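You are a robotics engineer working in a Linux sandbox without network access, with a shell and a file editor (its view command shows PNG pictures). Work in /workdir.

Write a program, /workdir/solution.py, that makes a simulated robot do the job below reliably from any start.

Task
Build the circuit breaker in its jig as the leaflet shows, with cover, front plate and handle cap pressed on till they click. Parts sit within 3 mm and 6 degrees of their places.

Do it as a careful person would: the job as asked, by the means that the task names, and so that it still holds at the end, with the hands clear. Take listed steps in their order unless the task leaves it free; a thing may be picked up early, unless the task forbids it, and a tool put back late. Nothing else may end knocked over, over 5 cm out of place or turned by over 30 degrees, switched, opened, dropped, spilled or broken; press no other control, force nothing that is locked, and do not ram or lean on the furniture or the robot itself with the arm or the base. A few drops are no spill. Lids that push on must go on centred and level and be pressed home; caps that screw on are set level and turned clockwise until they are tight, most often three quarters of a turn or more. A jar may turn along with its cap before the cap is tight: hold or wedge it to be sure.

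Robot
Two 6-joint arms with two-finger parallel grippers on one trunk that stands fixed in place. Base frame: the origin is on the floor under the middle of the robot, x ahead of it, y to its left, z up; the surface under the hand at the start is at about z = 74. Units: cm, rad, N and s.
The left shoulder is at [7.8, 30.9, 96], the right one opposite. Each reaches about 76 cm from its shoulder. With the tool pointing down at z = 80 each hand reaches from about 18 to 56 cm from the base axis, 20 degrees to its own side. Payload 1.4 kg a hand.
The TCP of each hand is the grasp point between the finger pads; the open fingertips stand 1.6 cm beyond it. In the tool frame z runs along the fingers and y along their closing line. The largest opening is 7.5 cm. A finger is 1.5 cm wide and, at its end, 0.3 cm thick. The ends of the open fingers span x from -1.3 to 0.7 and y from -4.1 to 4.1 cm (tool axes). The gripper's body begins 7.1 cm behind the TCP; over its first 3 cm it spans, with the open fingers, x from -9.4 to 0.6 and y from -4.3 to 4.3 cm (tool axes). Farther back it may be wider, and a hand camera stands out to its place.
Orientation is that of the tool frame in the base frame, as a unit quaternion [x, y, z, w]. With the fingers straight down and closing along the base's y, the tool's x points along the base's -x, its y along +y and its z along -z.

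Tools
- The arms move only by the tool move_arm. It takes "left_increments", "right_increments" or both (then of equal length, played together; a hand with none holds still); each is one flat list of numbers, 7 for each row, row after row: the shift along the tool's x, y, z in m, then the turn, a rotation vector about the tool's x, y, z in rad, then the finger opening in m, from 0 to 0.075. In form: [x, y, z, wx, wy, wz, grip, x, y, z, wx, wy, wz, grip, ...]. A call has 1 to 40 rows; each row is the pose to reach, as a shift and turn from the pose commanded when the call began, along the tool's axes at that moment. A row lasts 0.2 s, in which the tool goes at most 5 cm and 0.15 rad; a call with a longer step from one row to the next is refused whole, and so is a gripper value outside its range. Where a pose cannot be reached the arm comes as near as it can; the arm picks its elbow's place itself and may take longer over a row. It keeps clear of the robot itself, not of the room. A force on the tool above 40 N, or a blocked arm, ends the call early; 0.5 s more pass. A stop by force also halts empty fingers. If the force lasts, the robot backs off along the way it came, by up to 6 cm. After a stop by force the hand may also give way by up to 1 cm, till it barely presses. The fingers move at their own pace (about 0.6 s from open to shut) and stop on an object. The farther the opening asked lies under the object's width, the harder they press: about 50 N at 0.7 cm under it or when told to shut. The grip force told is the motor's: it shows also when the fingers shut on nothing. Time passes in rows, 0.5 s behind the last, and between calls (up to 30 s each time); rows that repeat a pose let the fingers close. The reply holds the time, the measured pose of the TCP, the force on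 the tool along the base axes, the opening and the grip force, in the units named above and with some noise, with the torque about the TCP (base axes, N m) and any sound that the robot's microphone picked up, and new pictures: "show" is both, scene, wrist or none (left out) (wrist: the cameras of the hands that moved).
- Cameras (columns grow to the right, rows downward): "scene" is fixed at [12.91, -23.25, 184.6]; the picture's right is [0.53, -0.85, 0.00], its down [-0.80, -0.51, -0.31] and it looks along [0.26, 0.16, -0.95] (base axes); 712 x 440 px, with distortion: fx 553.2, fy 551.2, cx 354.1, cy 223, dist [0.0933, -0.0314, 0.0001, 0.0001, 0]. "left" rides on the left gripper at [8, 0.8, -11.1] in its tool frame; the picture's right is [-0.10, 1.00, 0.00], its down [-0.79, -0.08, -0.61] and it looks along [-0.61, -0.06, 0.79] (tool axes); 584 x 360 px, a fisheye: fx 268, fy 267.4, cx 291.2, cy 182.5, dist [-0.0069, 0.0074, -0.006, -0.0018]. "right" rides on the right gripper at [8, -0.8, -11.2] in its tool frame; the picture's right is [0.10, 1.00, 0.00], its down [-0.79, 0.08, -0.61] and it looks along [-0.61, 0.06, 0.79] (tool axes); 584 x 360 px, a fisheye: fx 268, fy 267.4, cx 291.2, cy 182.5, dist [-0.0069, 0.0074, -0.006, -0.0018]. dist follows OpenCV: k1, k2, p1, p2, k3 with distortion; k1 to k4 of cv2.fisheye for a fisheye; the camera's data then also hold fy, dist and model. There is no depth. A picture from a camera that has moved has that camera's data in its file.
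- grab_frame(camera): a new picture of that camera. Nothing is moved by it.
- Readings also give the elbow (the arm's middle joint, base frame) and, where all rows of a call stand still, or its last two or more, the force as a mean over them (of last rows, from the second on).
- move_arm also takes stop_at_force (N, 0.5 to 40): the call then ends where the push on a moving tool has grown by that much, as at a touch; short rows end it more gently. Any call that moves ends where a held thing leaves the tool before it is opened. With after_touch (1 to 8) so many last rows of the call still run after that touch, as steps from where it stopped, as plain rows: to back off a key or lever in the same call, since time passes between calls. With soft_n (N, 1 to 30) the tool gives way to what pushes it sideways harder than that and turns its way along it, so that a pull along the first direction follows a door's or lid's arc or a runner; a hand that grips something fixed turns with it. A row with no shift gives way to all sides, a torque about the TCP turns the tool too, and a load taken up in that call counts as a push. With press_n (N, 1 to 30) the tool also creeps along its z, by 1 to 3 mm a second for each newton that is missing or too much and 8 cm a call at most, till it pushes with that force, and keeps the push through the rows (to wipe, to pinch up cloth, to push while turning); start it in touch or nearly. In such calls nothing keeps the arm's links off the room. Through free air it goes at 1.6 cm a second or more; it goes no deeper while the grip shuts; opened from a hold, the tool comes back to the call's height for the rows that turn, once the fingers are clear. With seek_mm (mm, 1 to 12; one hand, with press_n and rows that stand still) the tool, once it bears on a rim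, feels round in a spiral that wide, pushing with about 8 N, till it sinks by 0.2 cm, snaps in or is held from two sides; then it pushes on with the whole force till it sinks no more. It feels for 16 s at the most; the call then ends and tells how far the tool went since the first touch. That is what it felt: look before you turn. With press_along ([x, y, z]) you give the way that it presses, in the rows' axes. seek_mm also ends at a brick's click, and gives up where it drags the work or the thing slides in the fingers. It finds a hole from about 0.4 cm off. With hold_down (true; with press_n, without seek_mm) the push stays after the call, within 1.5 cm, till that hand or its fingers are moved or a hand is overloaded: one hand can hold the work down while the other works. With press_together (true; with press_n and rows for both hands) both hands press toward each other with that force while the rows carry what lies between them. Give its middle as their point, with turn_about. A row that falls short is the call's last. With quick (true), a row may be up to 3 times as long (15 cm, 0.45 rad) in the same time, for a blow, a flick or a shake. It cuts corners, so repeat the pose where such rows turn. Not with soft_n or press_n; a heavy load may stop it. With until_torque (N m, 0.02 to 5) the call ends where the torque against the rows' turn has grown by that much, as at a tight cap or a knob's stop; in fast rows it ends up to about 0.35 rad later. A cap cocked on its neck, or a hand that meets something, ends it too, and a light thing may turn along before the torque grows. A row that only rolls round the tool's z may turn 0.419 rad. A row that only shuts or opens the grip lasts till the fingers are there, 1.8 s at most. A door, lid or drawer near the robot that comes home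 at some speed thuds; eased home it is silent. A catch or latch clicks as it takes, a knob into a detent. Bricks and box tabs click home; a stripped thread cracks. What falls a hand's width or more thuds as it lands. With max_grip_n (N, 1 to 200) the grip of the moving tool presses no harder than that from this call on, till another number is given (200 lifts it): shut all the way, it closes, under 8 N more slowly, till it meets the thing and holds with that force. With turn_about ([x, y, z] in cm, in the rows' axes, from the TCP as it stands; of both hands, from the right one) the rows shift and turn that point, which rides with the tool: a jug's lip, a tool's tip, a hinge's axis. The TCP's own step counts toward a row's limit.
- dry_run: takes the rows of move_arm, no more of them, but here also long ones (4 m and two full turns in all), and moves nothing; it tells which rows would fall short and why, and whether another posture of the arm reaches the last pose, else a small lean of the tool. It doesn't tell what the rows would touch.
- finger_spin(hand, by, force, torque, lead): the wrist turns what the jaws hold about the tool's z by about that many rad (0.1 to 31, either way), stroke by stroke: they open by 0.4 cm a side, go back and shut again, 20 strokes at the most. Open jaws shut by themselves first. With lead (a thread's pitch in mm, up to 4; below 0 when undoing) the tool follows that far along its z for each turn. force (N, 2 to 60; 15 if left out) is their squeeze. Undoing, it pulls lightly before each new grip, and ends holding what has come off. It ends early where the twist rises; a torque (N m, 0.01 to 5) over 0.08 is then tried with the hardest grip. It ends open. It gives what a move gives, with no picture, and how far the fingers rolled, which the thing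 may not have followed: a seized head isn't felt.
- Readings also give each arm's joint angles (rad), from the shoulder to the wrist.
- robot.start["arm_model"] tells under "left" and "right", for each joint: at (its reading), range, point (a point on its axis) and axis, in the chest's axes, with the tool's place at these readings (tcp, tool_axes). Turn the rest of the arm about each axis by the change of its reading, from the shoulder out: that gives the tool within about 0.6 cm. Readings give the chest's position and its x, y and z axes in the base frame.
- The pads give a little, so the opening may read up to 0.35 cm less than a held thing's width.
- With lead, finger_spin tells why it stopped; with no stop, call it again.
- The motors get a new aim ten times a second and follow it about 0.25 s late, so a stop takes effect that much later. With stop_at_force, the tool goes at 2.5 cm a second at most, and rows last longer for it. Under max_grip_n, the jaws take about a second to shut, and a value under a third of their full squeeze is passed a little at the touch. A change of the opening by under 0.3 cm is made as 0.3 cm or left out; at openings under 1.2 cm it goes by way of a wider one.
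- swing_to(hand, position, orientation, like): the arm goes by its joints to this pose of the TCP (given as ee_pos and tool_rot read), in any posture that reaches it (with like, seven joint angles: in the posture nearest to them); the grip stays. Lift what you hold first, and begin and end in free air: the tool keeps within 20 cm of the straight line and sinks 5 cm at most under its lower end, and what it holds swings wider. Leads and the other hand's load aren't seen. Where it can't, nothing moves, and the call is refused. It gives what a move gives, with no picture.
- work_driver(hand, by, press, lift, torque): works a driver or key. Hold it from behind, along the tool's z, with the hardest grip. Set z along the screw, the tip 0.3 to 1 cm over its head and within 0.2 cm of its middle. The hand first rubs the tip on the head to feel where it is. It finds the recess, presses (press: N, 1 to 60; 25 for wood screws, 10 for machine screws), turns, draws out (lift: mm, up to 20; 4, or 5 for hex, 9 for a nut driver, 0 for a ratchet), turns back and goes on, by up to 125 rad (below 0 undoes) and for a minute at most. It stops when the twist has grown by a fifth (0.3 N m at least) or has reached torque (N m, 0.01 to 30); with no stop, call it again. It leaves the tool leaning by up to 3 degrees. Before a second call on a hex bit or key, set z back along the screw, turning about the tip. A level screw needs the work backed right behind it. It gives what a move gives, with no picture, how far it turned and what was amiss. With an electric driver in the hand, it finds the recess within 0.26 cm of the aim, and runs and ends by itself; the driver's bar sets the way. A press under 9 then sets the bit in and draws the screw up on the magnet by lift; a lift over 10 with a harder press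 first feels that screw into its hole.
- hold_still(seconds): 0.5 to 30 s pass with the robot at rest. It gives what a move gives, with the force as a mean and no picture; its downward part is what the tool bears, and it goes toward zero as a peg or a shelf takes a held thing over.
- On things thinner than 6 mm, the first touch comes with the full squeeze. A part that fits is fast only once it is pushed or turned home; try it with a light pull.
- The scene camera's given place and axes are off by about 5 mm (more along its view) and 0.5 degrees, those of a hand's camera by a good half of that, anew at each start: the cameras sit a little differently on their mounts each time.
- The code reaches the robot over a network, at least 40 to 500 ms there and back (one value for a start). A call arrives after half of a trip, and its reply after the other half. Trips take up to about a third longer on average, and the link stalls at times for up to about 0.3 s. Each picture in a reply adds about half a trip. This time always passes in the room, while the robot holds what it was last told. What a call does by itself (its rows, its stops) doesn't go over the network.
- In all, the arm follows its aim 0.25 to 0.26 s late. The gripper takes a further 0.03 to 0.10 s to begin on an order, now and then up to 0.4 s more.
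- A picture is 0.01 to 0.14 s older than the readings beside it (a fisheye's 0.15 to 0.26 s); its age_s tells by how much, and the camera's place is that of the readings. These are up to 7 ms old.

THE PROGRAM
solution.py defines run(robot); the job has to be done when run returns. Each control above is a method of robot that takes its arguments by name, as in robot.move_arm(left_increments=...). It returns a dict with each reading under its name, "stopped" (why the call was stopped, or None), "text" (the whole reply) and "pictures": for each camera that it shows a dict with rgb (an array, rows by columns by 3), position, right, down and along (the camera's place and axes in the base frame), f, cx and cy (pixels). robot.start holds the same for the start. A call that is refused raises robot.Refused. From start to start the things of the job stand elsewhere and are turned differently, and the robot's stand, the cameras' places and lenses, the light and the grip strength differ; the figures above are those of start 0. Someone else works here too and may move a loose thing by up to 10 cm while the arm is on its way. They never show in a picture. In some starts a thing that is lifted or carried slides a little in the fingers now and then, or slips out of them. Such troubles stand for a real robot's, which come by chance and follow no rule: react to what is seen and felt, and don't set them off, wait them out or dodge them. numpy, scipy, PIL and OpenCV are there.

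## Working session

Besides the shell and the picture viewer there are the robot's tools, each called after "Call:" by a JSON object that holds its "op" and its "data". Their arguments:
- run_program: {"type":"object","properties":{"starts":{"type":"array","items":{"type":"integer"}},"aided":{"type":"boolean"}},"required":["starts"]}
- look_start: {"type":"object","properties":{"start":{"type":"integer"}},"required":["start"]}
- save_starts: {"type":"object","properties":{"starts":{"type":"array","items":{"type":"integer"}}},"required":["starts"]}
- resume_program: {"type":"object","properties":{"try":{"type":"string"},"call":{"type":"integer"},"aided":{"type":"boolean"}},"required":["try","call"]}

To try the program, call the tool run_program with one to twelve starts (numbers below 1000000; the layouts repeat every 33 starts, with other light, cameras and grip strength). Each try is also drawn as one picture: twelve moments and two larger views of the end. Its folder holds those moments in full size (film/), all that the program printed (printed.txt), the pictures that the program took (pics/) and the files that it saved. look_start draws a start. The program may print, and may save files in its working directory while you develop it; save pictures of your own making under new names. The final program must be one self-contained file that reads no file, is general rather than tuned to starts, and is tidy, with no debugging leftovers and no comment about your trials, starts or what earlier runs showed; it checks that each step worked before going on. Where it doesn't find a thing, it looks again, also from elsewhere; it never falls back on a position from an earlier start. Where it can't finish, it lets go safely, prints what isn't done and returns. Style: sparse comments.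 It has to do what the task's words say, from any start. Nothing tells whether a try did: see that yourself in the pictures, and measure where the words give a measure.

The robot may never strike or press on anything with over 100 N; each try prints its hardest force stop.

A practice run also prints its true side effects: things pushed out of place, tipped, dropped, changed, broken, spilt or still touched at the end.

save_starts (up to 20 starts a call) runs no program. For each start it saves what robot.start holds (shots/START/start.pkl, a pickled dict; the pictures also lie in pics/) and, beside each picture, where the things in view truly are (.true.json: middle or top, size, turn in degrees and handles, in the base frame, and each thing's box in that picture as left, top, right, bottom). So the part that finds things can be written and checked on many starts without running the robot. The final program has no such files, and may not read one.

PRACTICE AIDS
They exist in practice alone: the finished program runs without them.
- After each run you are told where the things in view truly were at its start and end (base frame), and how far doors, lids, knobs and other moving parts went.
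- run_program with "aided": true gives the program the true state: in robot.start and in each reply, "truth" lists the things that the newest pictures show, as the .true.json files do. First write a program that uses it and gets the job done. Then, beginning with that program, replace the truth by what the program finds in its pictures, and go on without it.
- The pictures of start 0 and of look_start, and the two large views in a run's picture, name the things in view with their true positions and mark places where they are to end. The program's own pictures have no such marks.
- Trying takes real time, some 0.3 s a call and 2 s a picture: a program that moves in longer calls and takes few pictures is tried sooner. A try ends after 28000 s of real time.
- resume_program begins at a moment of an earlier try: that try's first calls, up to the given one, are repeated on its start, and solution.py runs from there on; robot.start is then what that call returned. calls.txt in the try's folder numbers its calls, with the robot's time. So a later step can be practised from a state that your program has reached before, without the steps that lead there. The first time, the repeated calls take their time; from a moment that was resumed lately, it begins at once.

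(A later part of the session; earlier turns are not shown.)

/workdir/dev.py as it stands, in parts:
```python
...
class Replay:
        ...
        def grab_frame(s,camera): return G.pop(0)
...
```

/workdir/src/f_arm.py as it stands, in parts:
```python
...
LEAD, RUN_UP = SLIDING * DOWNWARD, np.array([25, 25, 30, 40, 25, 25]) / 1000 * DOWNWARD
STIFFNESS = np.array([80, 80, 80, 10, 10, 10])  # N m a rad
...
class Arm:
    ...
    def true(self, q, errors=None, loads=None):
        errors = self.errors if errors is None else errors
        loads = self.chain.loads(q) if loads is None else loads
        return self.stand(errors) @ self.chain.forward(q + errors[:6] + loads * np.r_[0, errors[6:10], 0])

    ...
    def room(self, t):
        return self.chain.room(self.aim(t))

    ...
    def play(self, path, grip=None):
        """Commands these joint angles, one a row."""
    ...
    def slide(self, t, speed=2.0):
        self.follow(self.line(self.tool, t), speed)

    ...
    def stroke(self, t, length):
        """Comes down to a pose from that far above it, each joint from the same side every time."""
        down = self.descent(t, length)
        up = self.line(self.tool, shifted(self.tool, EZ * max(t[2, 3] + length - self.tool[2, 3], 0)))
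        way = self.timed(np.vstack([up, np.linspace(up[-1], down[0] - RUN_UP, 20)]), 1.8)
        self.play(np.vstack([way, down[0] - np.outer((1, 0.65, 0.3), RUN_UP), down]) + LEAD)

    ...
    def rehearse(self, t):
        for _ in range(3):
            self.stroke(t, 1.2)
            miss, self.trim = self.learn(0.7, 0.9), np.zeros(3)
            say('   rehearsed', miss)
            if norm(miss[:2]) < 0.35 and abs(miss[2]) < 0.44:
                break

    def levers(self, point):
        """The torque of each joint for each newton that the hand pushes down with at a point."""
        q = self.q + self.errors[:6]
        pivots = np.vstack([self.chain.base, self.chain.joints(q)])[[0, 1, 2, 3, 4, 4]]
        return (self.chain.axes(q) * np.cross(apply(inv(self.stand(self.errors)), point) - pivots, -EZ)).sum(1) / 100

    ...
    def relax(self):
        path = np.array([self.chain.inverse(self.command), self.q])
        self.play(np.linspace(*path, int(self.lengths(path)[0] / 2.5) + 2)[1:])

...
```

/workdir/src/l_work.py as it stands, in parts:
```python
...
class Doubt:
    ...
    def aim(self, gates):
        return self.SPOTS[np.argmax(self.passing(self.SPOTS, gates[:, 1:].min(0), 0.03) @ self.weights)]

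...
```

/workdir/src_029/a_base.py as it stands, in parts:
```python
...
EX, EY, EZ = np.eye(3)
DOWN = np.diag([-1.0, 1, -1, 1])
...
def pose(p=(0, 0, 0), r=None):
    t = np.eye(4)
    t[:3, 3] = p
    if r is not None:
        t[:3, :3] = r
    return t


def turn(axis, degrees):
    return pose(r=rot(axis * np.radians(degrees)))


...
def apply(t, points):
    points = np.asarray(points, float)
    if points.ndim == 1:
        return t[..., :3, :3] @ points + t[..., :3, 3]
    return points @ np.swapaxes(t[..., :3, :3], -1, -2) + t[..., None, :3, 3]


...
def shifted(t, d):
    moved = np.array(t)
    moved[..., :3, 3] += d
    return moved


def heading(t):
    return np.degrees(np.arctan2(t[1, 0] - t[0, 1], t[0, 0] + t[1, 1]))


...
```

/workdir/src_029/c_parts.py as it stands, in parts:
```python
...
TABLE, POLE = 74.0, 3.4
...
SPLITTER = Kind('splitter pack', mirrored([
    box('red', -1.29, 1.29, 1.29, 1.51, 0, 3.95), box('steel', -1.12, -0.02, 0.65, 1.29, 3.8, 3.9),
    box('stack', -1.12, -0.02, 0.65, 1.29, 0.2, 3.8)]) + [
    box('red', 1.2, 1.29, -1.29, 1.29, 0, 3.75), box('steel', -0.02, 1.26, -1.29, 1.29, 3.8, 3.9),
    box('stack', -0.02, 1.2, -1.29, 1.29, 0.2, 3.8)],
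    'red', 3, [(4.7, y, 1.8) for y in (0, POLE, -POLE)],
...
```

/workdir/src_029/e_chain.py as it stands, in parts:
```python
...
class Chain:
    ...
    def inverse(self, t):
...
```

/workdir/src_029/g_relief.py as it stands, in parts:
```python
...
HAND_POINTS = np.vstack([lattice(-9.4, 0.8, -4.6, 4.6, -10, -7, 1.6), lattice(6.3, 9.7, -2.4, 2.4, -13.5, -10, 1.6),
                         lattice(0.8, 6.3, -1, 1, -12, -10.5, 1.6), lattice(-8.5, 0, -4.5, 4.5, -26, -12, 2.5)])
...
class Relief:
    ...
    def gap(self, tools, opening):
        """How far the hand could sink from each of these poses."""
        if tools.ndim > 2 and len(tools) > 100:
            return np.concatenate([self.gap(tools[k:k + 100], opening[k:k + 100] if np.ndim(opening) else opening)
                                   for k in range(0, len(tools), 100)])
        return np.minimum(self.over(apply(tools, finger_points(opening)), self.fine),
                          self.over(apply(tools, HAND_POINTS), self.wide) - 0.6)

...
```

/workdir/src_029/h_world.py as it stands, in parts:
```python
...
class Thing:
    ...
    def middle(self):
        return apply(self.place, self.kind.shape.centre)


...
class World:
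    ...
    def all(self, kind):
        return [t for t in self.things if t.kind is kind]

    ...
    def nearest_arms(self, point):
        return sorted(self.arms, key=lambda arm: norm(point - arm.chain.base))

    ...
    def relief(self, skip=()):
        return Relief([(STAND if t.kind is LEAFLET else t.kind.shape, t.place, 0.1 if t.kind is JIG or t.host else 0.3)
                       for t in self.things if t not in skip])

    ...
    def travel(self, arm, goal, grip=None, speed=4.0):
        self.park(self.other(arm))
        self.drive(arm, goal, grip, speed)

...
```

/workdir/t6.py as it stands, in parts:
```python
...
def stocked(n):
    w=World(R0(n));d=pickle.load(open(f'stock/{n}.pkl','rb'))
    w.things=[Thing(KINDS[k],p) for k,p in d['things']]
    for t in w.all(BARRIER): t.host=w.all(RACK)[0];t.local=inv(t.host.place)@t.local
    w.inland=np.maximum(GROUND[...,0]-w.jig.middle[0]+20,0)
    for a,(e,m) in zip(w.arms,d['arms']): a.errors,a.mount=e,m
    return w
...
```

```bash
cd /workdir && cat src/e_chain.py | sed -n 1,80p; grep -n "SPLITTER" src/c_parts.py | cut -c1-240; cat t6.py | head -40
```

```text
# ---------------------------------------------------------------- arm kinematics

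class Chain:
    """Closed-form kinematics of one arm; the methods take stacks of poses or of joint angles."""

    def __init__(self, start, side):
        model = start['arm_model'][side]
        joints = [0, 1, 3, 4, 5, 6]
        point = np.array(model['point'])[joints] + start['chest position']
        axis = np.array(model['axis'])[joints]
        tool = pose(np.array(model['tcp']) + start['chest position'],
                    Rotation.from_matrix(np.array(model['tool_axes']).T).as_matrix())
        wrist = point[5] + axis[5] * ((point[4] - point[5]) @ axis[5])
        self.base = np.r_[point[0, :2], point[1, 2]]
        self.shoulder = norm(point[1] - self.base)
        self.links = np.linalg.norm(np.diff(np.vstack([point[1:4], wrist]), axis=0), axis=1)
        self.wrist = apply(inv(tool), wrist)
        q = self.inverse(tool)
        sense = np.sign((self.axes(q) * axis).sum(1))[:, None]
        self.limits = q[:, None] + np.sort(sense * (np.array(model['range']) - np.array(model['at'])[:, None])[joints])

    def inverse(self, t):
        x, z = t[..., :3, 0], t[..., :3, 2]
        w = t[..., :3, 3] + t[..., :3, :3] @ self.wrist - self.base
        swing = np.arctan2(w[..., 1], w[..., 0])
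        out = np.stack([np.cos(swing), np.sin(swing), 0 * swing], -1)
        side = np.cross(EZ, out)
        dip = np.arctan2(-z[..., 2], (z * out).sum(-1))
        hinge = -np.sin(dip)[..., None] * out - np.cos(dip)[..., None] * EZ
        a, b, c = self.links
        r = np.hypot(w[..., 0], w[..., 1]) - self.shoulder - c * np.cos(dip)
        h = w[..., 2] + c * np.sin(dip)
        fold = (r * r + h * h - a * a - b * b) / (2 * a * b)
        elbow = np.arccos(np.clip(fold, -1, 1))
        lift = -np.arctan2(h, r) - np.arctan2(b * np.sin(elbow), a + b * np.cos(elbow))
        return np.stack([swing, lift, elbow, dip - lift - elbow, -np.arcsin(np.clip((z * side).sum(-1), -1, 1)),
                         np.arctan2((np.cross(hinge, x) * z).sum(-1), (hinge * x).sum(-1))], -1)

    def room(self, q):
        """The least angle left to a joint's end or to the stretched arm; below 0 out of reach."""
        return np.minimum(np.minimum(q - self.limits[:, 0], self.limits[:, 1] - q).min(-1), q[..., 2] - 0.3)

    def within(self, q):
        return np.maximum(np.clip(q, self.limits[:, 0] + 0.01, self.limits[:, 1] - 0.01), (-9, -9, 0.12, -9, -9, -9))

    def joints(self, q):
        """Places of the shoulder, the elbow and the two wrist joints."""
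        out = np.stack([np.cos(q[..., 0]), np.sin(q[..., 0]), 0 * q[..., 0]], -1)[..., None, :]
        dip = np.cumsum(q[..., 1:4], -1)[..., None]
        steps = self.links[:, None] * (np.cos(dip) * out - np.sin(dip) * EZ)
        return self.base + np.cumsum(np.concatenate([self.shoulder * out, steps], -2), -2)

    def axes(self, q):
        c, s, dip = np.cos(q[..., 0]), np.sin(q[..., 0]), q[..., 1:4].sum(-1)
        side = np.stack([-s, c, 0 * s], -1)
        link = np.stack([c * np.cos(dip), s * np.cos(dip), -np.sin(dip)], -1)
        z = link * np.cos(q[..., 4:5]) - side * np.sin(q[..., 4:5])
        return np.stack([0 * side + EZ, side, side, side, np.cross(side, link), z], -2)

    def forward(self, q):
        axes = self.axes(q)
        hinge, z = axes[..., 4, :], axes[..., 5, :]
        x = hinge * np.cos(q[..., 5:]) + np.cross(z, hinge) * np.sin(q[..., 5:])
        t = np.zeros(q.shape[:-1] + (4, 4))
        t[..., :3, :3] = np.stack([x, np.cross(z, x), z], -1)
        t[..., :3, 3], t[..., 3, 3] = self.joints(q)[..., 3, :] - t[..., :3, :3] @ self.wrist, 1
        return t

    def loads(self, q):
        """How much the arm's own weight bears on each joint."""
        places, axes, hand = self.joints(q), self.axes(q), apply(self.forward(q), (-4, 0, -12))

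        def lever(joint, point):
            return np.cross(axes[..., joint, :], point - places[..., joint - 1, :])[..., 2] / 40

        elbow, wrist = places[..., 1, :], places[..., 2, :]
        return np.stack([0 * q[..., 0], (lever(1, hand) + 0.8 * lever(1, wrist) + lever(1, elbow)) / 2,
                         lever(2, hand) + 0.5 * lever(2, wrist), lever(3, hand), lever(4, hand), 0 * q[..., 0]], -1)
82:SPLITTER = Kind('splitter pack', mirrored([
136:ORDER = [CONTACT, SPLITTER, TRIP, CROSSBAR, TOGGLE, COVER, ALARM, SHUNT, PLATE, CAP, BARRIER]
from dev import *
KINDS={k.name:k for k in ORDER+[JIG,RACK,LEAFLET]}
class R0:
    def __init__(s,n): s.start=start(n)
def stocked(n):
    w=World(R0(n));d=pickle.load(open(f'stock/{n}.pkl','rb'))
    w.things=[Thing(KINDS[k],p) for k,p in d['things']]
    for t in w.all(BARRIER): t.host=w.all(RACK)[0];t.local=inv(t.host.place)@t.local
    w.inland=np.maximum(GROUND[...,0]-w.jig.middle[0]+20,0)
    for a,(e,m) in zip(w.arms,d['arms']): a.errors,a.mount=e,m
    return w
def show(w,p):
    if not np.isfinite(p.cost): return 'NONE@%s/%d'%(p.thing.middle[:2].round(),heading(p.thing.place))
    g=p.grasp;a=p.thing.place@g;b=(w.all(JIG)[0].place@p.goal if p.drop is not None else p.goal)@g
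    return '%s%s%.0f/%.0f%s=%.1f'%(p.arm.side[0].upper(),'xyz'[np.abs(g[:3,1]).argmax()],tilt(a@DOWN),tilt(b@DOWN),'>'+'~'*int(p.span>p.width)+p.thing.kind.name[:2] if p.drop is None else 'd%.1f'%p.drop if p.drop>0 else '',p.cost)
def settled(k,t):
    r=k.rests[rest_of(k,t)];return shifted(turn(EZ,heading(t@inv(r)))@r,(t[0,3],t[1,3],74))
def dry(w,kinds=ORDER):
    jig=w.all(JIG)[0];out=[]
    for kind in kinds:
        o=[]
        for seat in kind.seats:
            for _ in range(5):
                loose=[t for t in w.all(kind) if t.host is not jig]
                if not loose: break
                try: p=plan_move(w,loose,seat)
                except Trouble as e: o.append(str(e));p=Plan(np.inf,loose[0])
                o.append(show(w,p));w.things.remove(p.thing)
                if p.drop is None and np.isfinite(p.cost): w.things.append(Thing(p.thing.kind,settled(p.thing.kind,p.goal)))
                else: w.things.append(Thing(kind,seat,jig));break
        out.append(kind.name[:4]+' '+' '.join(o))
    return out
def one(n):
    w=stocked(n);t0=time.time();o=dry(w);print(n,w.all(JIG)[0].middle[:2].round(),round(time.time()-t0),'s',' | '.join(o));sys.stdout.flush()
if __name__=='__main__':
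    from multiprocessing import Pool
    Pool(2).map(one,[int(a) for a in sys.argv[1:]] or [int(f[6:-4]) for f in sorted(glob.glob('stock/*.pkl'))],1)
```

```bash
cd /workdir && sed -n 175,388p src/j_plan.py; sed -n 80,92p src/c_parts.py
```

```text
            self.grasp, self.shut, self.width, self.span = grasps.poses[i], grasps.shut[i], grasps.width[i], grasps.span[i]
            self.grasps, self.family = grasps, grasps.family[i]

    def shun(self):
        self.grasps.cost[self.grasps.family == self.family] += 0.6


def cheapest(plans):
    return min(plans, key=lambda plan: plan.cost)


def seatings(world, kind, seat):
    """For each arm and each way round: (arm, goal, cost of each grasp, how far each must let the part drop)."""
    grasps, relief, found = grasps_of(kind), world.relief(), []
    for goal, arm in itertools.product(seat @ np.array(kind.turns), world.arms):
        tools = world.jig.place @ goal @ grasps.poses
        cost, drop = np.full((2, len(tools)), np.inf)
        i = np.flatnonzero(grasps.usable(0))
        cost[i] = grasps.cost[i] + strain(arm, tools[i], kind.gates[0, 0] + 3, 5 if kind.clicks else 2)
        i = i[np.isfinite(cost[i])]
        drop[i] = np.maximum(0.15 - relief.holding(tools[i], grasps.width[i]), 0)
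        cost[drop > kind.drop + 0.15] = np.inf
        i = np.flatnonzero(np.isfinite(cost))
        worst = np.minimum(*[relief.holding(tools[i] @ pose(EX * s), grasps.width[i]) for s in (-0.25, 0.25)])
        cost[i] += 2 * np.clip(0.4 - worst - kind.drop, 0, 0.6) + drop[i] + 12 * np.maximum(drop[i] - kind.drop, 0)
        found.append((arm, goal, cost, drop))
    return found


def takings(world, thing, grasps, relief):
    """The cost of each grasp for each arm where the thing lies, and the openings."""
    i = np.flatnonzero(grasps.usable(rest_of(thing.kind, thing.place)))
    cost, opening = np.full((2, len(grasps.cost)), np.inf), np.zeros(len(grasps.cost))
    cost[:, i] = [strain(arm, thing.place @ grasps.poses[i], 2.5) for arm in world.arms]
    i = np.flatnonzero(np.isfinite(cost).any(0))
    tight, opening[i] = grasps.fitting(thing.place, relief, i)
    cost[:, i] += tight
    return dict(zip(world.arms, cost)), opening


def direct(world, thing, seated, askew=0):
    if has_fallen(thing):
        return Plan(np.inf, thing)
    grasps, plans, risk = ways_to_take(thing, askew), [], abs(askew) / 5 + 8 * has_toppled(thing)
    taken, opening = takings(world, thing, grasps, world.relief([thing]))
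    for arm, goal, cost, drop in seated:
        i = np.argmin(cost + taken[arm])
        plans.append(Plan(cost[i] + taken[arm][i] + risk, thing, arm, grasps, i, opening[i], goal, drop[i]))
    return cheapest(plans)


def free_spots(world, kind, relief):
    bare = relief.over(GROUND[..., None, :], relief.fine) >= 0
    clear = np.minimum(cv2.distanceTransform(bare.astype(np.uint8), cv2.DIST_L2, 3) * CELL, world.inland - 1)
    x, y, _ = np.moveaxis(GROUND, -1, 0)
    merit = np.minimum(clear - norm(np.ptp(kind.shape.points, axis=0)[:2]) / 2, 4) - np.hypot(x - 40, y / 2) / 50
    merit[(x < 25) | (x > 58) | (np.abs(y) > 45)], spots = -9, []
    while len(spots) < 16 and merit.max() > 0.6:
        spots.append(GROUND.reshape(-1, 3)[merit.argmax()])
        merit[np.linalg.norm(GROUND - spots[-1], axis=2) < 8] = -9
    return spots


def relay(world, thing, seated=(), rest=0, askew=0, skip=()):
    """The best move to a free spot on the table; with seated, the first of the two that bring the part to its seat.

    With no rest, the part is clutched as it lies and left to settle by itself.
    """
    kind, relief = thing.kind, world.relief([thing, *skip])
    if rest is None:
        grasps, lying = Clutches(thing), pose(r=thing.place[:3, :3])
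    else:
        grasps, lying = ways_to_take(thing, askew), kind.rests[rest]
    taken, opening = takings(world, thing, grasps, relief)
    over = np.cross(lying[:3, :3] @ thing.place[2, :3], EZ)  # a part that is turned over is left to fall the last bit
    tipped = pose(r=rot(over * 0.25)) @ lying
    tipped = shifted(tipped, EZ * (0.8 * (rest is None) - apply(tipped, kind.shape.points)[:, 2].min()))
    spots = np.array([shifted(turn(EZ, a), spot) @ pose(-apply(lying, kind.shape.centre) * (1, 1, 0))
                      for spot in free_spots(world, kind, relief) for a in range(0, 360, 15)]).reshape(-1, 4, 4)

    def legs(ways, options, posture, each):
        found = [(arm, ways.leaders(np.where(ways.usable(rest), cost, np.inf), each), cost) for arm, cost in options]
        return [(arm, ways, posture, i, cost[i] + strain(arm, spots[:, None] @ posture @ ways.shut[i], 2.5))
                for arm, i, cost in found if len(i)]

    def checked(found, k):
        results = []
        for arm, ways, posture, i, cost in found:
            few = np.argsort(cost[k])[:8]
            total = cost[k, few] + ways.fitting(spots[k] @ posture, relief, i[few])[0]
            results.append((total.min(), arm, i[few[total.argmin()]]))
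        return min(results, key=lambda r: r[0])

    best = Plan(np.inf, thing)
    first = len(spots) and legs(grasps, [(arm, cost + grasps.cost) for arm, cost in taken.items()], tipped, 2)
    second = first and legs(grasps_of(kind), [(arm, cost) for arm, _, cost, _ in seated], lying, 1)
    if not first or seated and not second:
        return best
    far = np.linalg.norm(spots[:, :3, 3] - thing.place[:3, 3], axis=1)
    extra = 1 + (far / 100 if seated else DICE.random(len(spots)) + 9 * (far < 8))
    bound = extra + 0.5 * np.min([leg[-1].min(1) for leg in first], 0) + np.min([leg[-1].min(1) for leg in second] or [0], 0)
    for k in np.argsort(bound)[:60]:
        if bound[k] < best.cost:
            cost, arm, i = checked(first, k)
            total = extra[k] + 0.5 * cost + (checked(second, k)[0] if seated else 0)
            if total < best.cost:
                best = Plan(total, thing, arm, grasps, i, opening[i], spots[k] @ tipped)
    return best


def detour(world, thing, seated, askew):
    """A move to a spot from where the part can be brought to its seat in two more; else one that rights it a little."""
    kind, best = thing.kind, Plan(np.inf, thing)
    rests = [k for k in np.argsort([-rest[2, 2] for rest in kind.rests]) if kind.rests[k][2, 2] > thing.place[2, 2] - 0.1]
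    for rest in rests:
        for _ in range(6):
            plan = relay(world, thing, rest=rest, askew=askew)
            if np.isinf(plan.cost):
                break
            onward = relay(world, Thing(kind, plan.goal), seated, skip=[thing]).cost
            plan.cost += min(onward, 20 - 3 * kind.rests[rest][2, 2] - norm((plan.goal - thing.place)[2, :3]))
            best = cheapest([best, plan])
            if best.cost < 6:
                return best
    return best


def extent(tools, opening, way):
    """How far along that way the hand takes up room at each of these poses."""
    own = way @ tools[:, :3, :3]
    return tools[:, :3, 3] @ way + np.maximum((own @ HAND_POINTS.T).max(1) + 1.2, (own @ finger_points(opening).T).max(1) + 0.5)


def retreat(arm):
    return EY * 8 * np.sign(arm.chain.base[1])


def passing(world, thing, askew, taker, goal, cost, drop):
    """The best move of a barrier to the other hand, with a plane between the two hands."""
    giver, relief, best, flat = world.other(taker), world.relief([thing]), Plan(np.inf, thing), has_fallen(thing)
    first, second = ways_to_take(thing, askew), grasps_of(BARRIER)
    taken, opening = takings(world, thing, first, relief)
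    i, j = np.flatnonzero(np.isfinite(taken[giver])), np.flatnonzero(np.isfinite(cost))
    meetings = list(itertools.product((30, 38, 46), (-7, 0, 7), range(-90, 91, 30) if flat else (-25, 0, 25)))
    for bearing in range(0, 360, 90) if len(i) and len(j) else ():
        ways = [(turn(EZ, bearing) @ turn(EY, -rise))[:3, 0] for rise in (0, 8, 16, 30, 40, 45)]
        ends = np.array([extent(first.shut[i], opening[i].max(), way) for way in ways]) - 0.8 * flat
        begins = np.array([-extent(second.poses[j], 2.5, -way) for way in ways])
        borders = np.arange(-2, 7, 0.2)[:, None, None]
        for x, y, yaw in meetings if (ends.min(1) < begins.max(1)).any() else ():
            place = pose((x, y, TABLE + 13)) @ turn(EZ, yaw - bearing - 90 * np.sign(giver.chain.base[1]))
            offered = place @ first.shut[i]
            giving = (first.cost + taken[giver])[i] + strain(giver, offered, 1, 0.2)
            for share in (0, 0.5, 1):
                giving[relief.over(apply(offered, HAND_POINTS[::3]) + share * retreat(giver), relief.wide) < 2] = np.inf
            giving = np.where(ends < borders, giving, np.inf).reshape(-1, len(i))
            taking = np.where(begins > borders, cost[j] + strain(taker, place @ second.poses[j], 6, 0.3), np.inf).reshape(-1, len(j))
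            totals = 2 + abs(yaw) / 100 + giving.min(1) + taking.min(1)
            k = totals.argmin()
            if totals[k] < best.cost:
                a, b = i[giving[k].argmin()], j[taking[k].argmin()]
                onward = Plan(0, thing, taker, second, b, 2.5, goal, drop[b])
                best = Plan(totals[k], thing, giver, first, a, opening[a], place, onward=onward)
    return best


def by_stages(world, things, seated, best):
    """Tries the ways over other spots on the table, and moving a neighbour away, while the best plan is poor."""
    for askew, enough in ((0, 3.2), (15, 7), (-15, 7), (30, 12), (-30, 12)):
        if best.cost > enough:
            best = cheapest([best] + [relay(world, thing, seated, 0, askew) for thing in things])
    for thing in things:
        for askew, enough in ((0, 7), (15, 30), (-15, 30), (30, 30), (-30, 30)):
            if best.cost > enough:
                best = cheapest([best, detour(world, thing, seated, askew)])
        others = [t for t in world.loose() if t is not thing and norm(t.middle - thing.middle) < 20]
        for other in sorted(others, key=lambda t: norm(t.middle - thing.middle)):
            if best.cost > (30 if norm(other.middle - thing.middle) > other.kind.shape.radius + 5 else 7):
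                freed = min(relay(world, thing, seated, 0, askew, [other]).cost for askew in (0, 15, -15))
                if freed + 2 < best.cost:
                    away = relay(world, other, rest=rest_of(other.kind, other.place))
                    away.cost = freed + 1 + away.cost / 2
                    best = cheapest([best, away])
    return best


def by_hands(world, things, seated, best, seat):
    """A barrier changes hands in the air, or comes over from the slot beside its seat. If it has fallen askew, it is laid flat."""
    for askew, enough in ((0, 7), (4, 13), (-4, 13), (7, 20), (-7, 20)):
        if best.cost > enough:
            best = cheapest([best] + [direct(world, thing, seated, askew) for thing in things])
        if best.cost > enough:
            best = cheapest([best] + [passing(world, thing, askew, *seating) for thing in things for seating in seated])
    for thing in filter(is_stray, things):
        if np.isinf(best.cost) and not has_fallen(thing):
            best = relay(world, thing, seated)
        for way in sorted(thing.place @ BARRIER.twins, key=lambda t: t[2, 2] + 0.1 * DICE.random()):
            if np.isinf(best.cost):
                thing.local, thing.astray = way, True
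                best = relay(world, thing, rest=int(np.argmax([rest[2, 1] * way[2, 1] for rest in BARRIER.rests])))
    beside = world.occupant(BARRIER, shifted(seat, EY * POLE))
    return direct(world, beside, seated) if beside and np.isinf(best.cost) else best


def plan_move(world, things, seat):
    """The next move that brings one of these parts nearer to the seat."""
    seated = seatings(world, things[0].kind, seat)
    if not np.isfinite([cost for _, _, cost, _ in seated]).any():
        raise Trouble('its place cannot be reached')
    best = cheapest(direct(world, thing, seated) for thing in things)
    best = by_hands(world, things, seated, best, seat) if things[0].kind is BARRIER else by_stages(world, things, seated, best)
    if np.isinf(best.cost):
        best = cheapest([best] + [relay(world, thing, rest=None) for thing in things if not thing.host])
    return best
    'copper', 3, [(5.16, y, 1.31) for y in (0, POLE, -POLE)],
    [('xyz', 0, 1.27, 2.75, -1, 1, 0, 3.2)], [(2.31, 0.6, 0.22), (0.55, 0.1, 0.12)], drop=0.1)
SPLITTER = Kind('splitter pack', mirrored([
    box('red', -1.29, 1.29, 1.29, 1.51, 0, 3.95), box('steel', -1.12, -0.02, 0.65, 1.29, 3.8, 3.9),
    box('stack', -1.12, -0.02, 0.65, 1.29, 0.2, 3.8)]) + [
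    box('red', 1.2, 1.29, -1.29, 1.29, 0, 3.75), box('steel', -0.02, 1.26, -1.29, 1.29, 3.8, 3.9),
    box('stack', -0.02, 1.2, -1.29, 1.29, 0.2, 3.8)],
    'red', 3, [(4.7, y, 1.8) for y in (0, POLE, -POLE)],
    [('yz', 0, -1.29, 1.29, -1.51, 1.51, 0, 3.95), ('x', 0.2, -1.29, 1.29, 0.65, 1.51, 0, 3.9),
     ('x', 0.2, -1.29, 1.29, -1.51, -0.65, 0, 3.9)], [(1.82, 0.11, 0.11)], drop=1.15)
TRIP = Kind('trip unit', lug(-0.97, -2.45) + mirrored([box('brown', -0.53, 2.45, 1.3, 1.51, 0, 4.25)]) + [
    box('steel', -0.36, 2.45, -1.3, 1.3, 4.1, 4.25), peg('blue', (1.36, 0, 4.25), 0.53, 0.06, sides=10),
    box('brown', 2.25, 2.45, -1.3, 1.3, 0, 1.15), box('brown', -0.53, 2.25, -1.3, 1.3, 0, 0.3),
```

```bash
cd /workdir && ./py <<'E'
import dev;dev.LOUD=False
import t6
w=t6.stocked(13)
arm=w.arms[0] if w.arms[0].side=='left' else w.arms[1]
for t in w.all(SPLITTER): print(t.middle.round(1), round(heading(t.place)))
print(arm.chain.limits.round(2), arm.chain.links, arm.chain.base, arm.chain.shoulder, arm.chain.wrist)
# horizontal reach of fingertip at z for leans, rolls
for roll in (0,180,90):
  for lean in (40,45,50,55,60,65,70):
    best=None
    for d in np.arange(60,80,0.1):
        t=pose(arm.chain.base*(1,1,0)+(d,0,77.3))@turn(EY,-lean)@DOWN@turn(EZ,roll)@pose(EZ*-1.63)
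        if arm.chain.room(arm.chain.inverse(t))>0.03: best=d;tt=t
    hp=apply(tt,HAND_POINTS)[:,2].min()-TABLE
    print(roll,lean,None if best is None else round(best,1),'hand over table %.1f'%hp)
E
```

```text
[56.9 17.8 76. ] 59
[41.7 -3.6 76. ] -18
[78.8 16.6 76. ] 48
[[-3.02  2.58]
 [-3.11  0.49]
 [-0.21  2.81]
 [-1.3   1.78]
 [-1.54  1.54]
 [-2.06  2.06]] [26.4  25.22  7.4 ] [ 6.02 30.   96.01] 1.9962464777677134 [ -4.41  -0.   -16.64]
0 40 65.9 hand over table 6.0
0 45 67.8 hand over table 4.7
0 50 69.7 hand over table 3.3
0 55 71.4 hand over table 2.0
0 60 72.9 hand over table 0.7
0 65 74.1 hand over table -0.6
0 70 75.1 hand over table -1.8
180 40 None hand over table -1.8
180 45 None hand over table -1.8
180 50 None hand over table -1.8
180 55 None hand over table -1.8
180 60 None hand over table -1.8
180 65 None hand over table -1.8
180 70 None hand over table -1.8
90 40 69.2 hand over table 7.0
90 45 70.8 hand over table 6.1
90 50 72.3 hand over table 5.3
90 55 73.6 hand over table 4.5
90 60 74.6 hand over table 3.6
90 65 75.4 hand over table 2.8
90 70 75.8 hand over table 1.9
```

```bash
cd /workdir && cat devlog.py only2.py build.sh; grep -n "def finger_at" -A8 src/*.py | cut -c1-200; ls runs/031_start13 runs/031_start13/*.pkl | head -30 | tr '\n' ' '
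```

```text
import pickle, time, traceback, sys, os
np.set_printoptions(precision=2,suppress=True,linewidth=170)
LINES=[];WORLDS=[]
_init=World.__init__
def _new(w,r): _init(w,r);WORLDS.append(w)
World.__init__=_new
def say(*a):
    line='%d '%(TAP.n if 'TAP' in globals() else 0)+' '.join(map(str,a))
    if 'TAP' in globals(): TAP.said.write(line+'\n');TAP.said.flush()
    if globals().get('LOUD') or 'TAP' in globals() and a[0] in('TROUBLE','   DOES NOT SIT'): print(line)
def describe(w,p):
    g=p.grasp;a=p.thing.place@g;b=(w.all(JIG)[0].place@p.goal if p.drop is not None else p.goal)@g
    return '%s %s %s%s%.0f/%.0f%s=%.1f'%(p.thing.kind.name[:4],p.thing.middle[:2].round(),p.arm.side[0].upper(),'xyz'[np.abs(g[:3,1]).argmax()],tilt(a@DOWN),tilt(b@DOWN),'>%s'%p.goal[:2,3].round() if p.drop is None else 'd%.1f'%p.drop if p.drop>0 else '',p.cost)+(' then '+describe(w,p.onward) if p.onward else '')
class Tap:
    def __init__(s, robot):
        s.r=robot;s.start=robot.start;s.Refused=robot.Refused;s.n=s.pictures=0;s.f=open('log.stream','wb');s.said=open('say.txt','w')
    def put(s,*x): pickle.dump(x,s.f);s.f.flush()
    def __getattr__(s, name):
        def call(**kw):
            if WORLDS: s.put('states',s.n,pickle.dumps(freeze(WORLDS[-1],True)))
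            r=getattr(s.r,name)(**kw);s.put('log',s.n,(name,kw,dict(r)));s.n+=1;s.pictures+=name=='grab_frame';return r
        return call
def records(f):
    with open(f,'rb') as h:
        while True:
            try: yield pickle.load(h)
            except (EOFError,pickle.UnpicklingError): return
def freeze(w,light=False):
    things=list({id(t):t for t in w.things+[s.thing for s in w.sightings]+[t.host for t in w.things if t.host]}.values())
    ix=lambda t:[id(x) for x in things].index(id(t))
    return dict(things=[(t.kind.name,t.local.copy(),ix(t.host) if t.host else None,t in w.things,{k:v for k,v in vars(t).items() if k not in('kind','local','host')}) for t in things],
        arms=[{k:(v if k!='held' or not v else (v.kind.name,{k:x for k,x in vars(v).items() if k not in('kind','look','mask')})) for k,v in vars(a).items() if k not in('robot','chain','latest')} for a in w.arms],
        sightings=[(w.arms.index(s.arm),ix(s.thing),{k:v for k,v in vars(s).items() if k not in('arm','thing')}) for s in w.sightings if not light],
        more={k:v for k,v in vars(w).items() if k not in('arms','things','sightings') and not(light and k=='inland')})
def thaw(w,d):
    K={k.name:k for k in globals().values() if isinstance(k,Kind) and k is not FULL_RACK}
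    T=[Thing(K[n],l) for n,l,*_ in d['things']]
    for t,(_,_,h,_,m) in zip(T,d['things']): t.host=None if h is None else T[h];vars(t).update(m)
    w.things=[t for t,x in zip(T,d['things']) if x[3]];w.sightings=[]
    for a,v in zip(w.arms,d['arms']):
        vars(a).update(v)
        if 'command' not in v: a.command=a.chain.forward(a.q+a.lag)
        if a.held: n,m=a.held;a.held=Held.__new__(Held);vars(a.held).update(m);a.held.kind=K[n]
    for a,t,v in d['sightings']:
        s=Sighting.__new__(Sighting);vars(s).update(v);s.arm,s.thing=w.arms[a],T[t];w.sightings.append(s)
    vars(w).update(d['more'])
    if w.inland is not None: w.inland=w.inland.astype(np.float32)
    elif w.all(JIG): w.inland=np.maximum(GROUND[...,0]-w.jig.middle[0]+20,0)
    return w
def mark(w,tag):
    say('MARK',tag)
    if 'TAP' in globals():
        d=freeze(w);d['more']['inland']=d['more']['inland'].astype(np.float16);TAP.put('marks',TAP.n,(tag,d))
if 'run' in globals():
  _run=run
  def run(robot):
    global TAP
    import resource
    TAP=Tap(robot);t0=time.time();c0=time.process_time()
    if robot.start.get('time_s',9)>1:
        for line in open('/workdir/resume.txt'):
            f,n=line.split();n=int(n)
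        print('resumed',f,n)
        if os.path.exists('/workdir/runs/%s/log.stream'%f): R=records('/workdir/runs/%s/log.stream'%f)
        else:
            d=pickle.load(open('/workdir/runs/%s/log.pkl'%f,'rb'));R=[('start',0,d['start'])]+[('log',k,x) for k,x in enumerate(d['log'])]+[('marks',k,x) for k,x in d['marks'].items()];del d
        for what,k,x in R:
            if k<n or what=='marks' and k==n: TAP.put(what,k,x)
            if what=='start': TAP.start=x
            if what=='marks' and k==n: frozen=x[1]
        del R;TAP.n=n
        globals()['take_stock']=lambda w:thaw(w,frozen)
    else: TAP.put('start',0,dict(robot.start))
    try: _run(TAP)
    except Exception: traceback.print_exc(limit=-3,file=sys.stdout)
    print('calls',TAP.n,'pictures',TAP.pictures,'real',round(time.time()-t0),'cpu',round(time.process_time()-c0),'MB',resource.getrusage(resource.RUSAGE_SELF).ru_maxrss//1024)

def open_steps(world):
    return [(kind, seat) for kind in ORDER[:2] for seat in kind.seats if not world.all(JIG) or not world.occupant(kind, seat)]
#!/bin/bash
cd /workdir; cat src/*.py "$@" > solution.py
src/c_parts.py:150:def finger_at(z):
src/c_parts.py-151-    return [np.interp(z, SECTIONS[:, 0], column) for column in SECTIONS.T[1:]]
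src/c_parts.py-152-
src/c_parts.py-153-
src/c_parts.py-154-def finger_solids(opening, paint):
src/c_parts.py-155-    rings = [[(x, opening / 2 + y, s[0]) for x in s[1:3] for y in s[3:]] for s in SECTIONS]
src/c_parts.py-156-    return mirrored([(paint, np.array(a + b)) for a, b in zip(rings, rings[1:])])
src/c_parts.py-157-
src/c_parts.py-158-
runs/031_start13: calls.txt film film.png log.stream pics printed.txt say.txt solution.py ls: cannot access 'runs/031_start13/*.pkl': No such file or directory
```

```bash
cd /workdir && sed -n 1,175p src/k_close.py
```

```text
# ---------------------------------------------------------------- close looks

def line_of_sight(view, fit):
    sight = apply(fit.place, fit.focus) - view.place[:3, 3]
    return sight / norm(sight)


def levelled(view, fit, thing, doubt=0.04):
    """How far to move a fit along its line of sight towards the thing's height: a part's size tells its distance poorly."""
    focus, sight = apply(fit.place, fit.focus), line_of_sight(view, fit)
    back = norm(focus - view.place[:3, 3]) * swell(thing.kind, sight)
    rise = apply(thing.place, fit.focus)[2] - focus[2] - back * sight[2]
    return sight * (back + rise * sight[2] / (sight[2] ** 2 + doubt + (tilt(view.tool @ DOWN) / 45) ** 2))


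def sight(world, view, thing, place, reach):
    """The thing near that place, as a close picture shows it: (score, fit)."""
    shape, hidden = thing.kind.shape, world.scene(view, [thing])
    middle = pose(apply(place, shape.centre))
    poses = [middle @ turn(EZ, a) @ inv(middle) @ place for a in (0, -10, 10, -20, 20)[:1 if thing.kind is RACK else 5]]
    likeness, guess = search(view, shape, poses, reach, hidden)[0]
    fit = Fit(view, [(shape, place)] + hidden, (2, 2, 0.25, 0.004, 0.004, 0.3), (6, 4, 3, 2, 2, 2), guess=guess)
    say('   sight %.2f+%.2f' % (likeness, fit.score), (fit.place - place)[:3, 3], '%.1f' % heading(fit.place @ inv(place)))
    return likeness + fit.score, fit


def confirm(world, view, thing):
    """Corrects the place of a part, and the calibration for this posture, from a close picture. A barrier goes by its slot."""
    thing = thing.host or thing
    fallen = tilt(thing.place) > 5 and thing.kind is not CAP
    if thing.kind is not JIG:
        score, fit = sight(world, view, thing, thing.place, 0.5 if thing.kind is RACK else 1.5)
        if score < (0.7 if fallen or thing.kind in (TOGGLE, RACK) else 1.0):
            raise Trouble('the %s is not where it was' % thing.kind.name, thing.middle)
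        place = shifted(fit.place, levelled(view, fit, thing))
        world.move(thing, shifted(place, EZ * (thing.place - place)[2, 3]))
        if fit.score < 0.6 or fallen:
            return
        world.sightings.append(Sighting(view, thing, fit))
    fit = Fit(view, world.case(view), (0.6, 0.6, 0.4, 0.008, 0.008, 0.02), (8, 6, 4, 3, 2, 2))
    if fit.score > 0.65 and fit.seen > 150:
        world.sightings.append(Sighting(view, world.jig, fit))
    before, place = view.tool, thing.place  # dev
    world.solve()
    view.arm.locate(view)
    say('   solved', (view.tool - before)[:3, 3], (thing.place - place)[:3, 3])


def intruder(world, view, point, radius, own=None):
    """Whether something that is not known stands near a point."""
    spots = [spot for spot in blobs(world, [view], 3.5) if norm((spot - point)[:2]) < radius]
    return any(not own or cv2.pointPolygonTest(footprint(own), tuple(spot[:2]), True) < -1 for spot in spots)


def lettering(view, kind, place):
    """How well the top of a part matches its label, read upright."""
    text, width = kind.label
    ink = cv2.putText(np.zeros((120, 300), np.uint8), text, (20, 90), cv2.FONT_HERSHEY_SIMPLEX, 3, 255, 13)
    x, y, w, h = cv2.boundingRect(ink)
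    ink = cv2.resize(ink[y:y + h, x:x + w], (int(width / 0.04), 15), interpolation=cv2.INTER_AREA)
    ink = cv2.GaussianBlur(np.pad(ink, 3).astype(np.float32), (0, 0), 1.2)
    x, y = np.meshgrid(np.arange(0.6, -0.61, -0.04), np.arange(1, -1.01, -0.04), indexing='ij')
    top = np.stack([x, y, 0 * x + kind.shape.hi[2]], -1)
    seen = view.sample(view.pixels(apply(place, top)).reshape(*x.shape, 2))[..., 0]
    return np.abs(cv2.matchTemplate(seen, ink, cv2.TM_CCOEFF_NORMED)).max()


def ridge(profile):
    return profile - np.maximum(np.minimum.accumulate(profile), np.minimum.accumulate(profile[::-1])[::-1])


def cap_signs(world, view, thing):
    """How much a picture speaks for each way round of the cap: its top has a white line, its foot the socket."""
    x, y = np.meshgrid(np.linspace(-0.5, 0.5, 21), np.linspace(-0.75, 0.75, 11), indexing='ij')
    eye, signs = view.place[:3, 3], np.zeros(4)
    for k, place in enumerate(thing.place @ CAP.twins):
        points = apply(place, np.c_[x.ravel(), y.ravel(), np.full(x.size, CAP.shape.hi[2])])
        far = np.linalg.norm(points - eye, axis=1)
        rays = (points - eye) / far[:, None]
        facing = -rays.mean(0) @ place[:3, 2]
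        if facing > 0.3 and (cast(world.scene(view, [thing]), eye, rays)[0] < far).mean() < 0.1:
            red, green, _ = np.moveaxis(view.sample(view.pixels(points).reshape(*x.shape, 2)), -1, 0)
            pale, middle = green[:, 1:-1].mean(1) / (red[:, 1:-1].mean(1) + 1), red[7:14].mean(0)
            hollow = 1 - middle[4:7].mean() / (min(middle[:2].mean(), middle[-2:].mean()) + 1)
            if ridge(pale).max() > 0.15:
                signs[k] += 2.5
            elif hollow > 0.11:
                signs[k - 2] += min(7 * hollow, 2.5)
            elif facing > 0.45:
                signs[[k, k - 2]] -= 0.5
    return signs


def spine_step(world, view, thing, place):
    """How much a picture speaks for a barrier lying that way round: the step of its spine shows as a thin line."""
    x, z = np.meshgrid(np.arange(-2.56, -1.3, 0.04), np.arange(0.5, 5.2, 0.2))
    eye = view.place[:3, 3]
    ahead = apply(inv(place), eye) - (-1.96, 0, 2.8)
    points = apply(place, np.stack([x, 0 * x + 0.14 * np.sign(ahead[1]), z], -1)).reshape(-1, 3)
    far, uv = np.linalg.norm(points - eye, axis=1), view.pixels(points)
    clear = view.inside(uv) & (cast(world.scene(view, [thing]), eye, (points - eye) / far[:, None])[0] > far)
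    rows = clear.reshape(x.shape).all(1)
    if rows.sum() < 6 or ahead[0] < 0.2 * norm(ahead) or abs(ahead[1]) < 0.3 * norm(ahead):
        return 0
    light = np.median(np.log(view.sample(uv.reshape(*x.shape, 2)).sum(2)[rows] + 30), 0)
    return np.clip(max(ridge(light)[6:-8].max(), ridge(-light)[6:-8].max()) / 0.04 - 1, -0.5, 1.5)


def top_edge(view, place):
    """How thick the top of a standing barrier shows at its one end, in the middle and at its other end."""
    x, y = np.meshgrid(np.linspace(-2.6, 2.6, 53), np.linspace(-0.46, 0.46, 47), indexing='ij')
    light = view.sample(view.pixels(apply(place, np.stack([x, y, 0 * x + 5.6], -1))).reshape(*x.shape, 2))[..., ::2].sum(2)
    slopes = [np.gradient(zone.mean(0)) for zone in (light[:5], light[12:-12], light[-5:])]
    return np.array([(slope[23:].argmin() + 23 - slope[:23].argmax()) * 0.02 for slope in slopes])


def flattened(kind, place):
    """The nearest place in which the part rests on the table."""
    rest = kind.rests[rest_of(kind, place)]
    level = turn(EZ, heading(place @ inv(rest))) @ rest
    return shifted(level, (apply(place, kind.balance) - apply(level, kind.balance)) * (1, 1, 0) + EZ * TABLE)


def find_spine(world, views, thing):
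    """The place of a stray barrier, with its spine where the pictures show it."""
    facing, level = thing.place[:3, 1], max(thing.place @ BARRIER.twins, key=lambda t: t[2, 2])
    places = [free_fit(world, [view], BARRIER, level, (0.4, 0.4, 0.2, 0.03, 0.03, 0.03), [thing]).place for view in views]
    evidence = np.sum([[spine_step(world, view, thing, way) for way in place @ BARRIER.twins] for view, place in zip(views, places)], 0)
    say('   spine', evidence)
    if level[2, 2] > 0.8:
        thick = np.median([top_edge(view, place) for view, place in zip(views, places)], 0) - 0.3
        evidence = np.maximum(evidence, 0) / 2 + thick @ np.array([(20, 6, -6, 0), (-14, 14, -14, 0), (-6, 6, 20, 0)]) - (2, 3, 2, 0)
        say('   top', thick, evidence)
    place = level @ BARRIER.twins[evidence.argmax()]
    return max(place, place @ CAPSIZE, key=lambda t: t[:3, 1] @ facing + 2 * t[2, 2])


def examine_stray(world, thing):
    """Finds anew, from near by, how a part lies that may have fallen or be propped on something."""
    kind, middle, views = thing.kind, thing.middle, []
    for arm, bearing in itertools.product(world.nearest_arms(middle), (0, 45, -45, 90, -90, 130, -130)):
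        if len(views) < 5:
            views += clearest(world, world.look(arm, middle, 17, 0, 20, bearing), middle, 2, [thing])
    world.things.remove(thing)
    relief, options = world.relief(world.all(RACK) + world.all(BARRIER)), []
    for fit in sorted(stray_fits(world, views, kind, np.r_[middle[:2], TABLE], 5), key=lambda f: -f.score * f.seen):
        flat = flattened(kind, fit.place)
        place = flat if kind is not BARRIER and np.abs(apply(flat - fit.place, kind.shape.points)[:, 2]).max() < 0.5 else fit.place
        if len(options) < 6 and plausible(world, relief, kind, place) and not any(alike(kind, place, t, 0.5, 0.2) for _, t in options):
            options.append((2 * fit.score if kind is BARRIER else judge(world, Thing(kind, place), views, 0.4)[0], place))
    if kind is not BARRIER:
        options.append((judge(world, thing, views, 0.6)[0] + 0.1 if views else 1, thing.place))
    say('   astray', kind.name, *['%.2f %s %s |' % (s, apply(t, kind.shape.centre), t[2, :3]) for s, t in options])
    score, place = max(options[:1] if kind is BARRIER else options, key=lambda option: option[0], default=(0, None))
    if score < 0.8:
        raise Trouble('the %s is not where it was' % kind.name, middle)
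    world.things.append(thing)
    world.move(thing, as_before(kind, place, thing.place))
    if kind is BARRIER:
        thing.local = find_spine(world, views, thing)
    thing.astray, thing.sure = False, kind is BARRIER or kind.twins is None


def examine(world, thing):
    """Settles which way round a part stands that looks much the same when turned."""
    kind, evidence = thing.kind, np.zeros(len(thing.kind.twins))
    for arm, bearing in itertools.product(world.nearest_arms(thing.middle), (0, 90, -90, 45, -45, 130, -130)):
        views = world.look(arm, thing.middle, 16, 0, 25 if kind is CAP else 10, bearing)
        for view in clearest(world, views, thing.middle, kind.shape.radius, [thing]):
            if kind is TOGGLE:
                scores = np.array([sight(world, view, thing, way, 1.5)[0] for way in thing.place @ kind.twins])
                if scores.max() < 0.65:
                    raise Trouble('the %s is not where it was' % kind.name, thing.middle)
```

```bash
cd /workdir && cat > x6.py <<'E'

AHEAD, PUSH, LEAN0 = 1.1, 4, 40
def truth_of(world, tag):
    r = world.arms[0].robot.grab_frame(camera='left')
    for t in r.get('truth', []):
        if 'splitter' in str(t)[:120] and any(isinstance(v,(list,tuple)) and len(v)==3 and v[0]>62 for v in t.values()):
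            print(tag, {k: v for k, v in t.items() if 'box' not in k and k not in ('name','size')}, 'tip', apply(world.arms[0].tool, (0,0,1.63)), world.arms[0].force)
def drag_way(world, arm, thing):
    relief, (x, y, _), steps = world.relief([thing]), thing.middle - arm.chain.base, np.arange(9)
    bearing, points = np.degrees(np.arctan2(y, x)), apply(thing.place, thing.kind.shape.marks)
    top = points[points[:, 2] > points[:, 2].max() - 0.3].mean(0) + 0.2 * EZ
    for aside, lean, roll in itertools.product((0, 20, -20, 40, -40), range(LEAN0, 75, 2), (-90, 90)):
        shifts = np.outer(AHEAD - steps, turn(EZ, bearing + aside)[:3, 0])
        way = np.array([pose(top + shift) @ turn(EZ, bearing) @ turn(EY, 2 * k - lean) @ DOWN @ turn(EZ, roll) @ pose(EZ * -1.63)
                        for k, shift in enumerate(shifts)])
        if arm.room(way).min() > -0.05 and min(relief.gap(way, 0.0).min(), relief.over(points + shifts[1:, None] + EZ, relief.fine).min()) > 0.6:
            print('way', aside, lean, roll)
            return way
def draw_near(world, thing):
    arm = world.nearest_arms(thing.middle)[0]
    way = drag_way(world, arm, thing)
    over = shifted(way[0], EZ * 3)
    world.travel(arm, shifted(over, EZ * 3), 0)
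    arm.rehearse(over)
    truth_of(world, 'over')
    arm.stroke(way[0], 3)
    truth_of(world, 'on')
    load = PUSH * arm.levers(thing.middle) / STIFFNESS
    q = arm.aim(way)
    arm.play(q[0] + np.outer(np.linspace(0.2, 1, 6), load) + LEAD)
    truth_of(world, 'pressed')
    for k in range(1, 6):
        arm.play(np.linspace(q[k-1], q[k], 5)[1:] + load)
        truth_of(world, k)
    arm.relax()
    arm.slide(shifted(arm.tool, EZ * 6), 1.2)
    truth_of(world, 'end')
    raise ValueError('end')
E
echo "031_start13 164" > resume.txt; ./build.sh devlog.py only2.py x6.py; python3 -c "import json;print(json.load(open('start0/pics/000_left.true.json')))" 2>/dev/null | cut -c1-600; ls shots/13/ shots/13/pics 2>/dev/null| head
```

```text
shots/13/:
pics
start.pkl

shots/13/pics:
000_left.json
000_left.png
000_left.true.json
000_right.json
000_right.png
```

Call:
{"op": "resume_program", "data": {"try": "031_start13", "call": 164, "aided": true}}

```text
start 13: the program ran to its end; ended at 512 s after 23 calls; force stops 0; side effects: none; picture: runs/032_start13/film.png
truly, at the start (base frame, cm): fixed contact middle [41.9, 28.5, 75.7], turned -78.0 degrees; splitter pack middle [56.9, 18.7, 76.0], turned -30.0 degrees; trip unit middle [68.2, 7.6, 76.2], turned -166.0 degrees; fixed contact middle [38.4, 5.5, 75.7], turned -25.0 degrees; splitter pack middle [42.1, -2.8, 76.0], turned -107.0 degrees; trip unit middle [68.4, -19.0, 76.2], turned 102.0 degrees; fixed contact middle [60.4, 10.0, 75.7], turned -131.0 degrees; splitter pack middle [78.7, 18.0, 76.0], turned -42.0 degrees; trip unit middle [38.5, -22.4, 76.2], turned 4.0 degrees; contact crossbar middle [44.0, 19.4, 75.3], turned 5.0 degrees; toggle mechanism middle [42.0, 37.2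, 77.8], turned 28.0 degrees; alarm switch middle [40.0, -11.2, 75.1], turned 126.0 degrees; shunt release middle [47.1, -48.0, 75.1], turned 76.0 degrees; phase barrier middle [51.1, 29.0, 77.3], turned 0.0 degrees; phase barrier middle [53.7, 29.0, 77.3], turned 0.0 degrees; phase barrier middle [56.3, 29.0, 77.3], turned 0.0 degrees
truly, at the end (base frame, cm): fixed contact middle [60.2, -1.6, 77.0], turned -90.0 degrees; splitter pack middle [59.7, -1.6, 77.8], turned -90.0 degrees; trip unit middle [68.2, 7.6, 76.2], turned -166.0 degrees; fixed contact middle [60.2, -5.1, 77.0], turned -90.0 degrees; splitter pack middle [59.8, -5.1, 77.8], turned -90.0 degrees; trip unit middle [68.4, -19.0, 76.2], turned 102.0 degrees; fixed contact middle [60.2, -8.4, 77.0], turned -90.0 degrees; splitter pack middle [76.3, 19.8, 75.5], turned 62.0 degrees; trip unit middle [38.5, -22.4, 76.2], turned 4.0 degrees; contact crossbar middle [44.0, 19.4, 75.3], turned 5.0 degrees; alarm switch middle [40.0, -11.2, 75.1], turned 126.0 degrees; shunt release middle [47.1, -48.0, 75.1], turned 76.0 degrees; phase barrier middle [51.1, 29.0, 77.3], turned 0.0 degrees; phase barrier middle [53.7, 29.0, 77.3], turned 0.0 degrees; phase barrier middle [56.3, 29.0, 77.3], turned 0.0 degrees; phase barrier middle [58.9, 29.0, 77.3], turned 0.0 degrees
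resumed 031_start13 164
way 0 64 -90
over {'centre': [78.7, 18.0, 76.0], 'yaw': -42.0, 'tilt': 0, 'foot_top_z': [74.0, 78.0]} tip [79.92 16.53 81.25] [-2.7  0.6  1.8]
on {'centre': [78.7, 18.0, 76.0], 'yaw': -42.0, 'tilt': 0, 'foot_top_z': [74.0, 78.0]} tip [80.15 16.27 78.53] [-4.9  0.4  2.6]
pressed {'centre': [78.7, 18.0, 76.0], 'yaw': -42.0, 'tilt': 1, 'foot_top_z': [74.0, 78.0]} tip [80.21 16.35 78.33] [-1.1  0.3  4.9]
1 {'centre': [78.7, 18.0, 76.0], 'yaw': -42.0, 'tilt': 0, 'foot_top_z': [74.0, 78.0]} tip [79.47 16.63 78.33] [ 1.  -0.5  4. ]
2 {'centre': [78.6, 18.0, 76.0], 'yaw': -42.0, 'tilt': 1, 'foot_top_z': [74.0, 78.0]} tip [78.48 16.77 78.36] [3.8 0.5 2.9]
3 {'centre': [78.3, 18.4, 76.2], 'yaw': -42.0, 'tilt': 13, 'foot_top_z': [74.0, 78.5]} tip [77.54 17.23 78.37] [5.6 0.1 3. ]
4 {'centre': [77.4, 19.1, 76.4], 'yaw': -42.0, 'tilt': 42, 'foot_top_z': [73.9, 78.8]} tip [76.4  17.69 77.88] [5.1 1.  3.9]
5 {'centre': [76.3, 19.8, 75.5], 'yaw': 62.0, 'tilt': 90, 'foot_top_z': [74.0, 77.0]} tip [73.65 17.84 74.46] [ 3.6 -0.5  0.7]
end {'centre': [76.3, 19.8, 75.5], 'yaw': 62.0, 'tilt': 90, 'foot_top_z': [74.0, 77.0]} tip [73.8  17.93 80.  ] [ 1.5 -0.1 -2.2]
Traceback (most recent call last):
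  File "solution.py", line 2685, in advance
    plan = plan or next_move(world, *open_steps(world)[0])
                   ~~~~~~~~~^^^^^^^^^^^^^^^^^^^^^^^^^^^^^^
  File "solution.py", line 2632, in next_move
    draw_near(world, things[0])
    ~~~~~~~~~^^^^^^^^^^^^^^^^^^
  File "solution.py", line 2847, in draw_near
    raise ValueError('end')
ValueError: end
calls 187 pictures 9 real 54 cpu 12 MB 161
```

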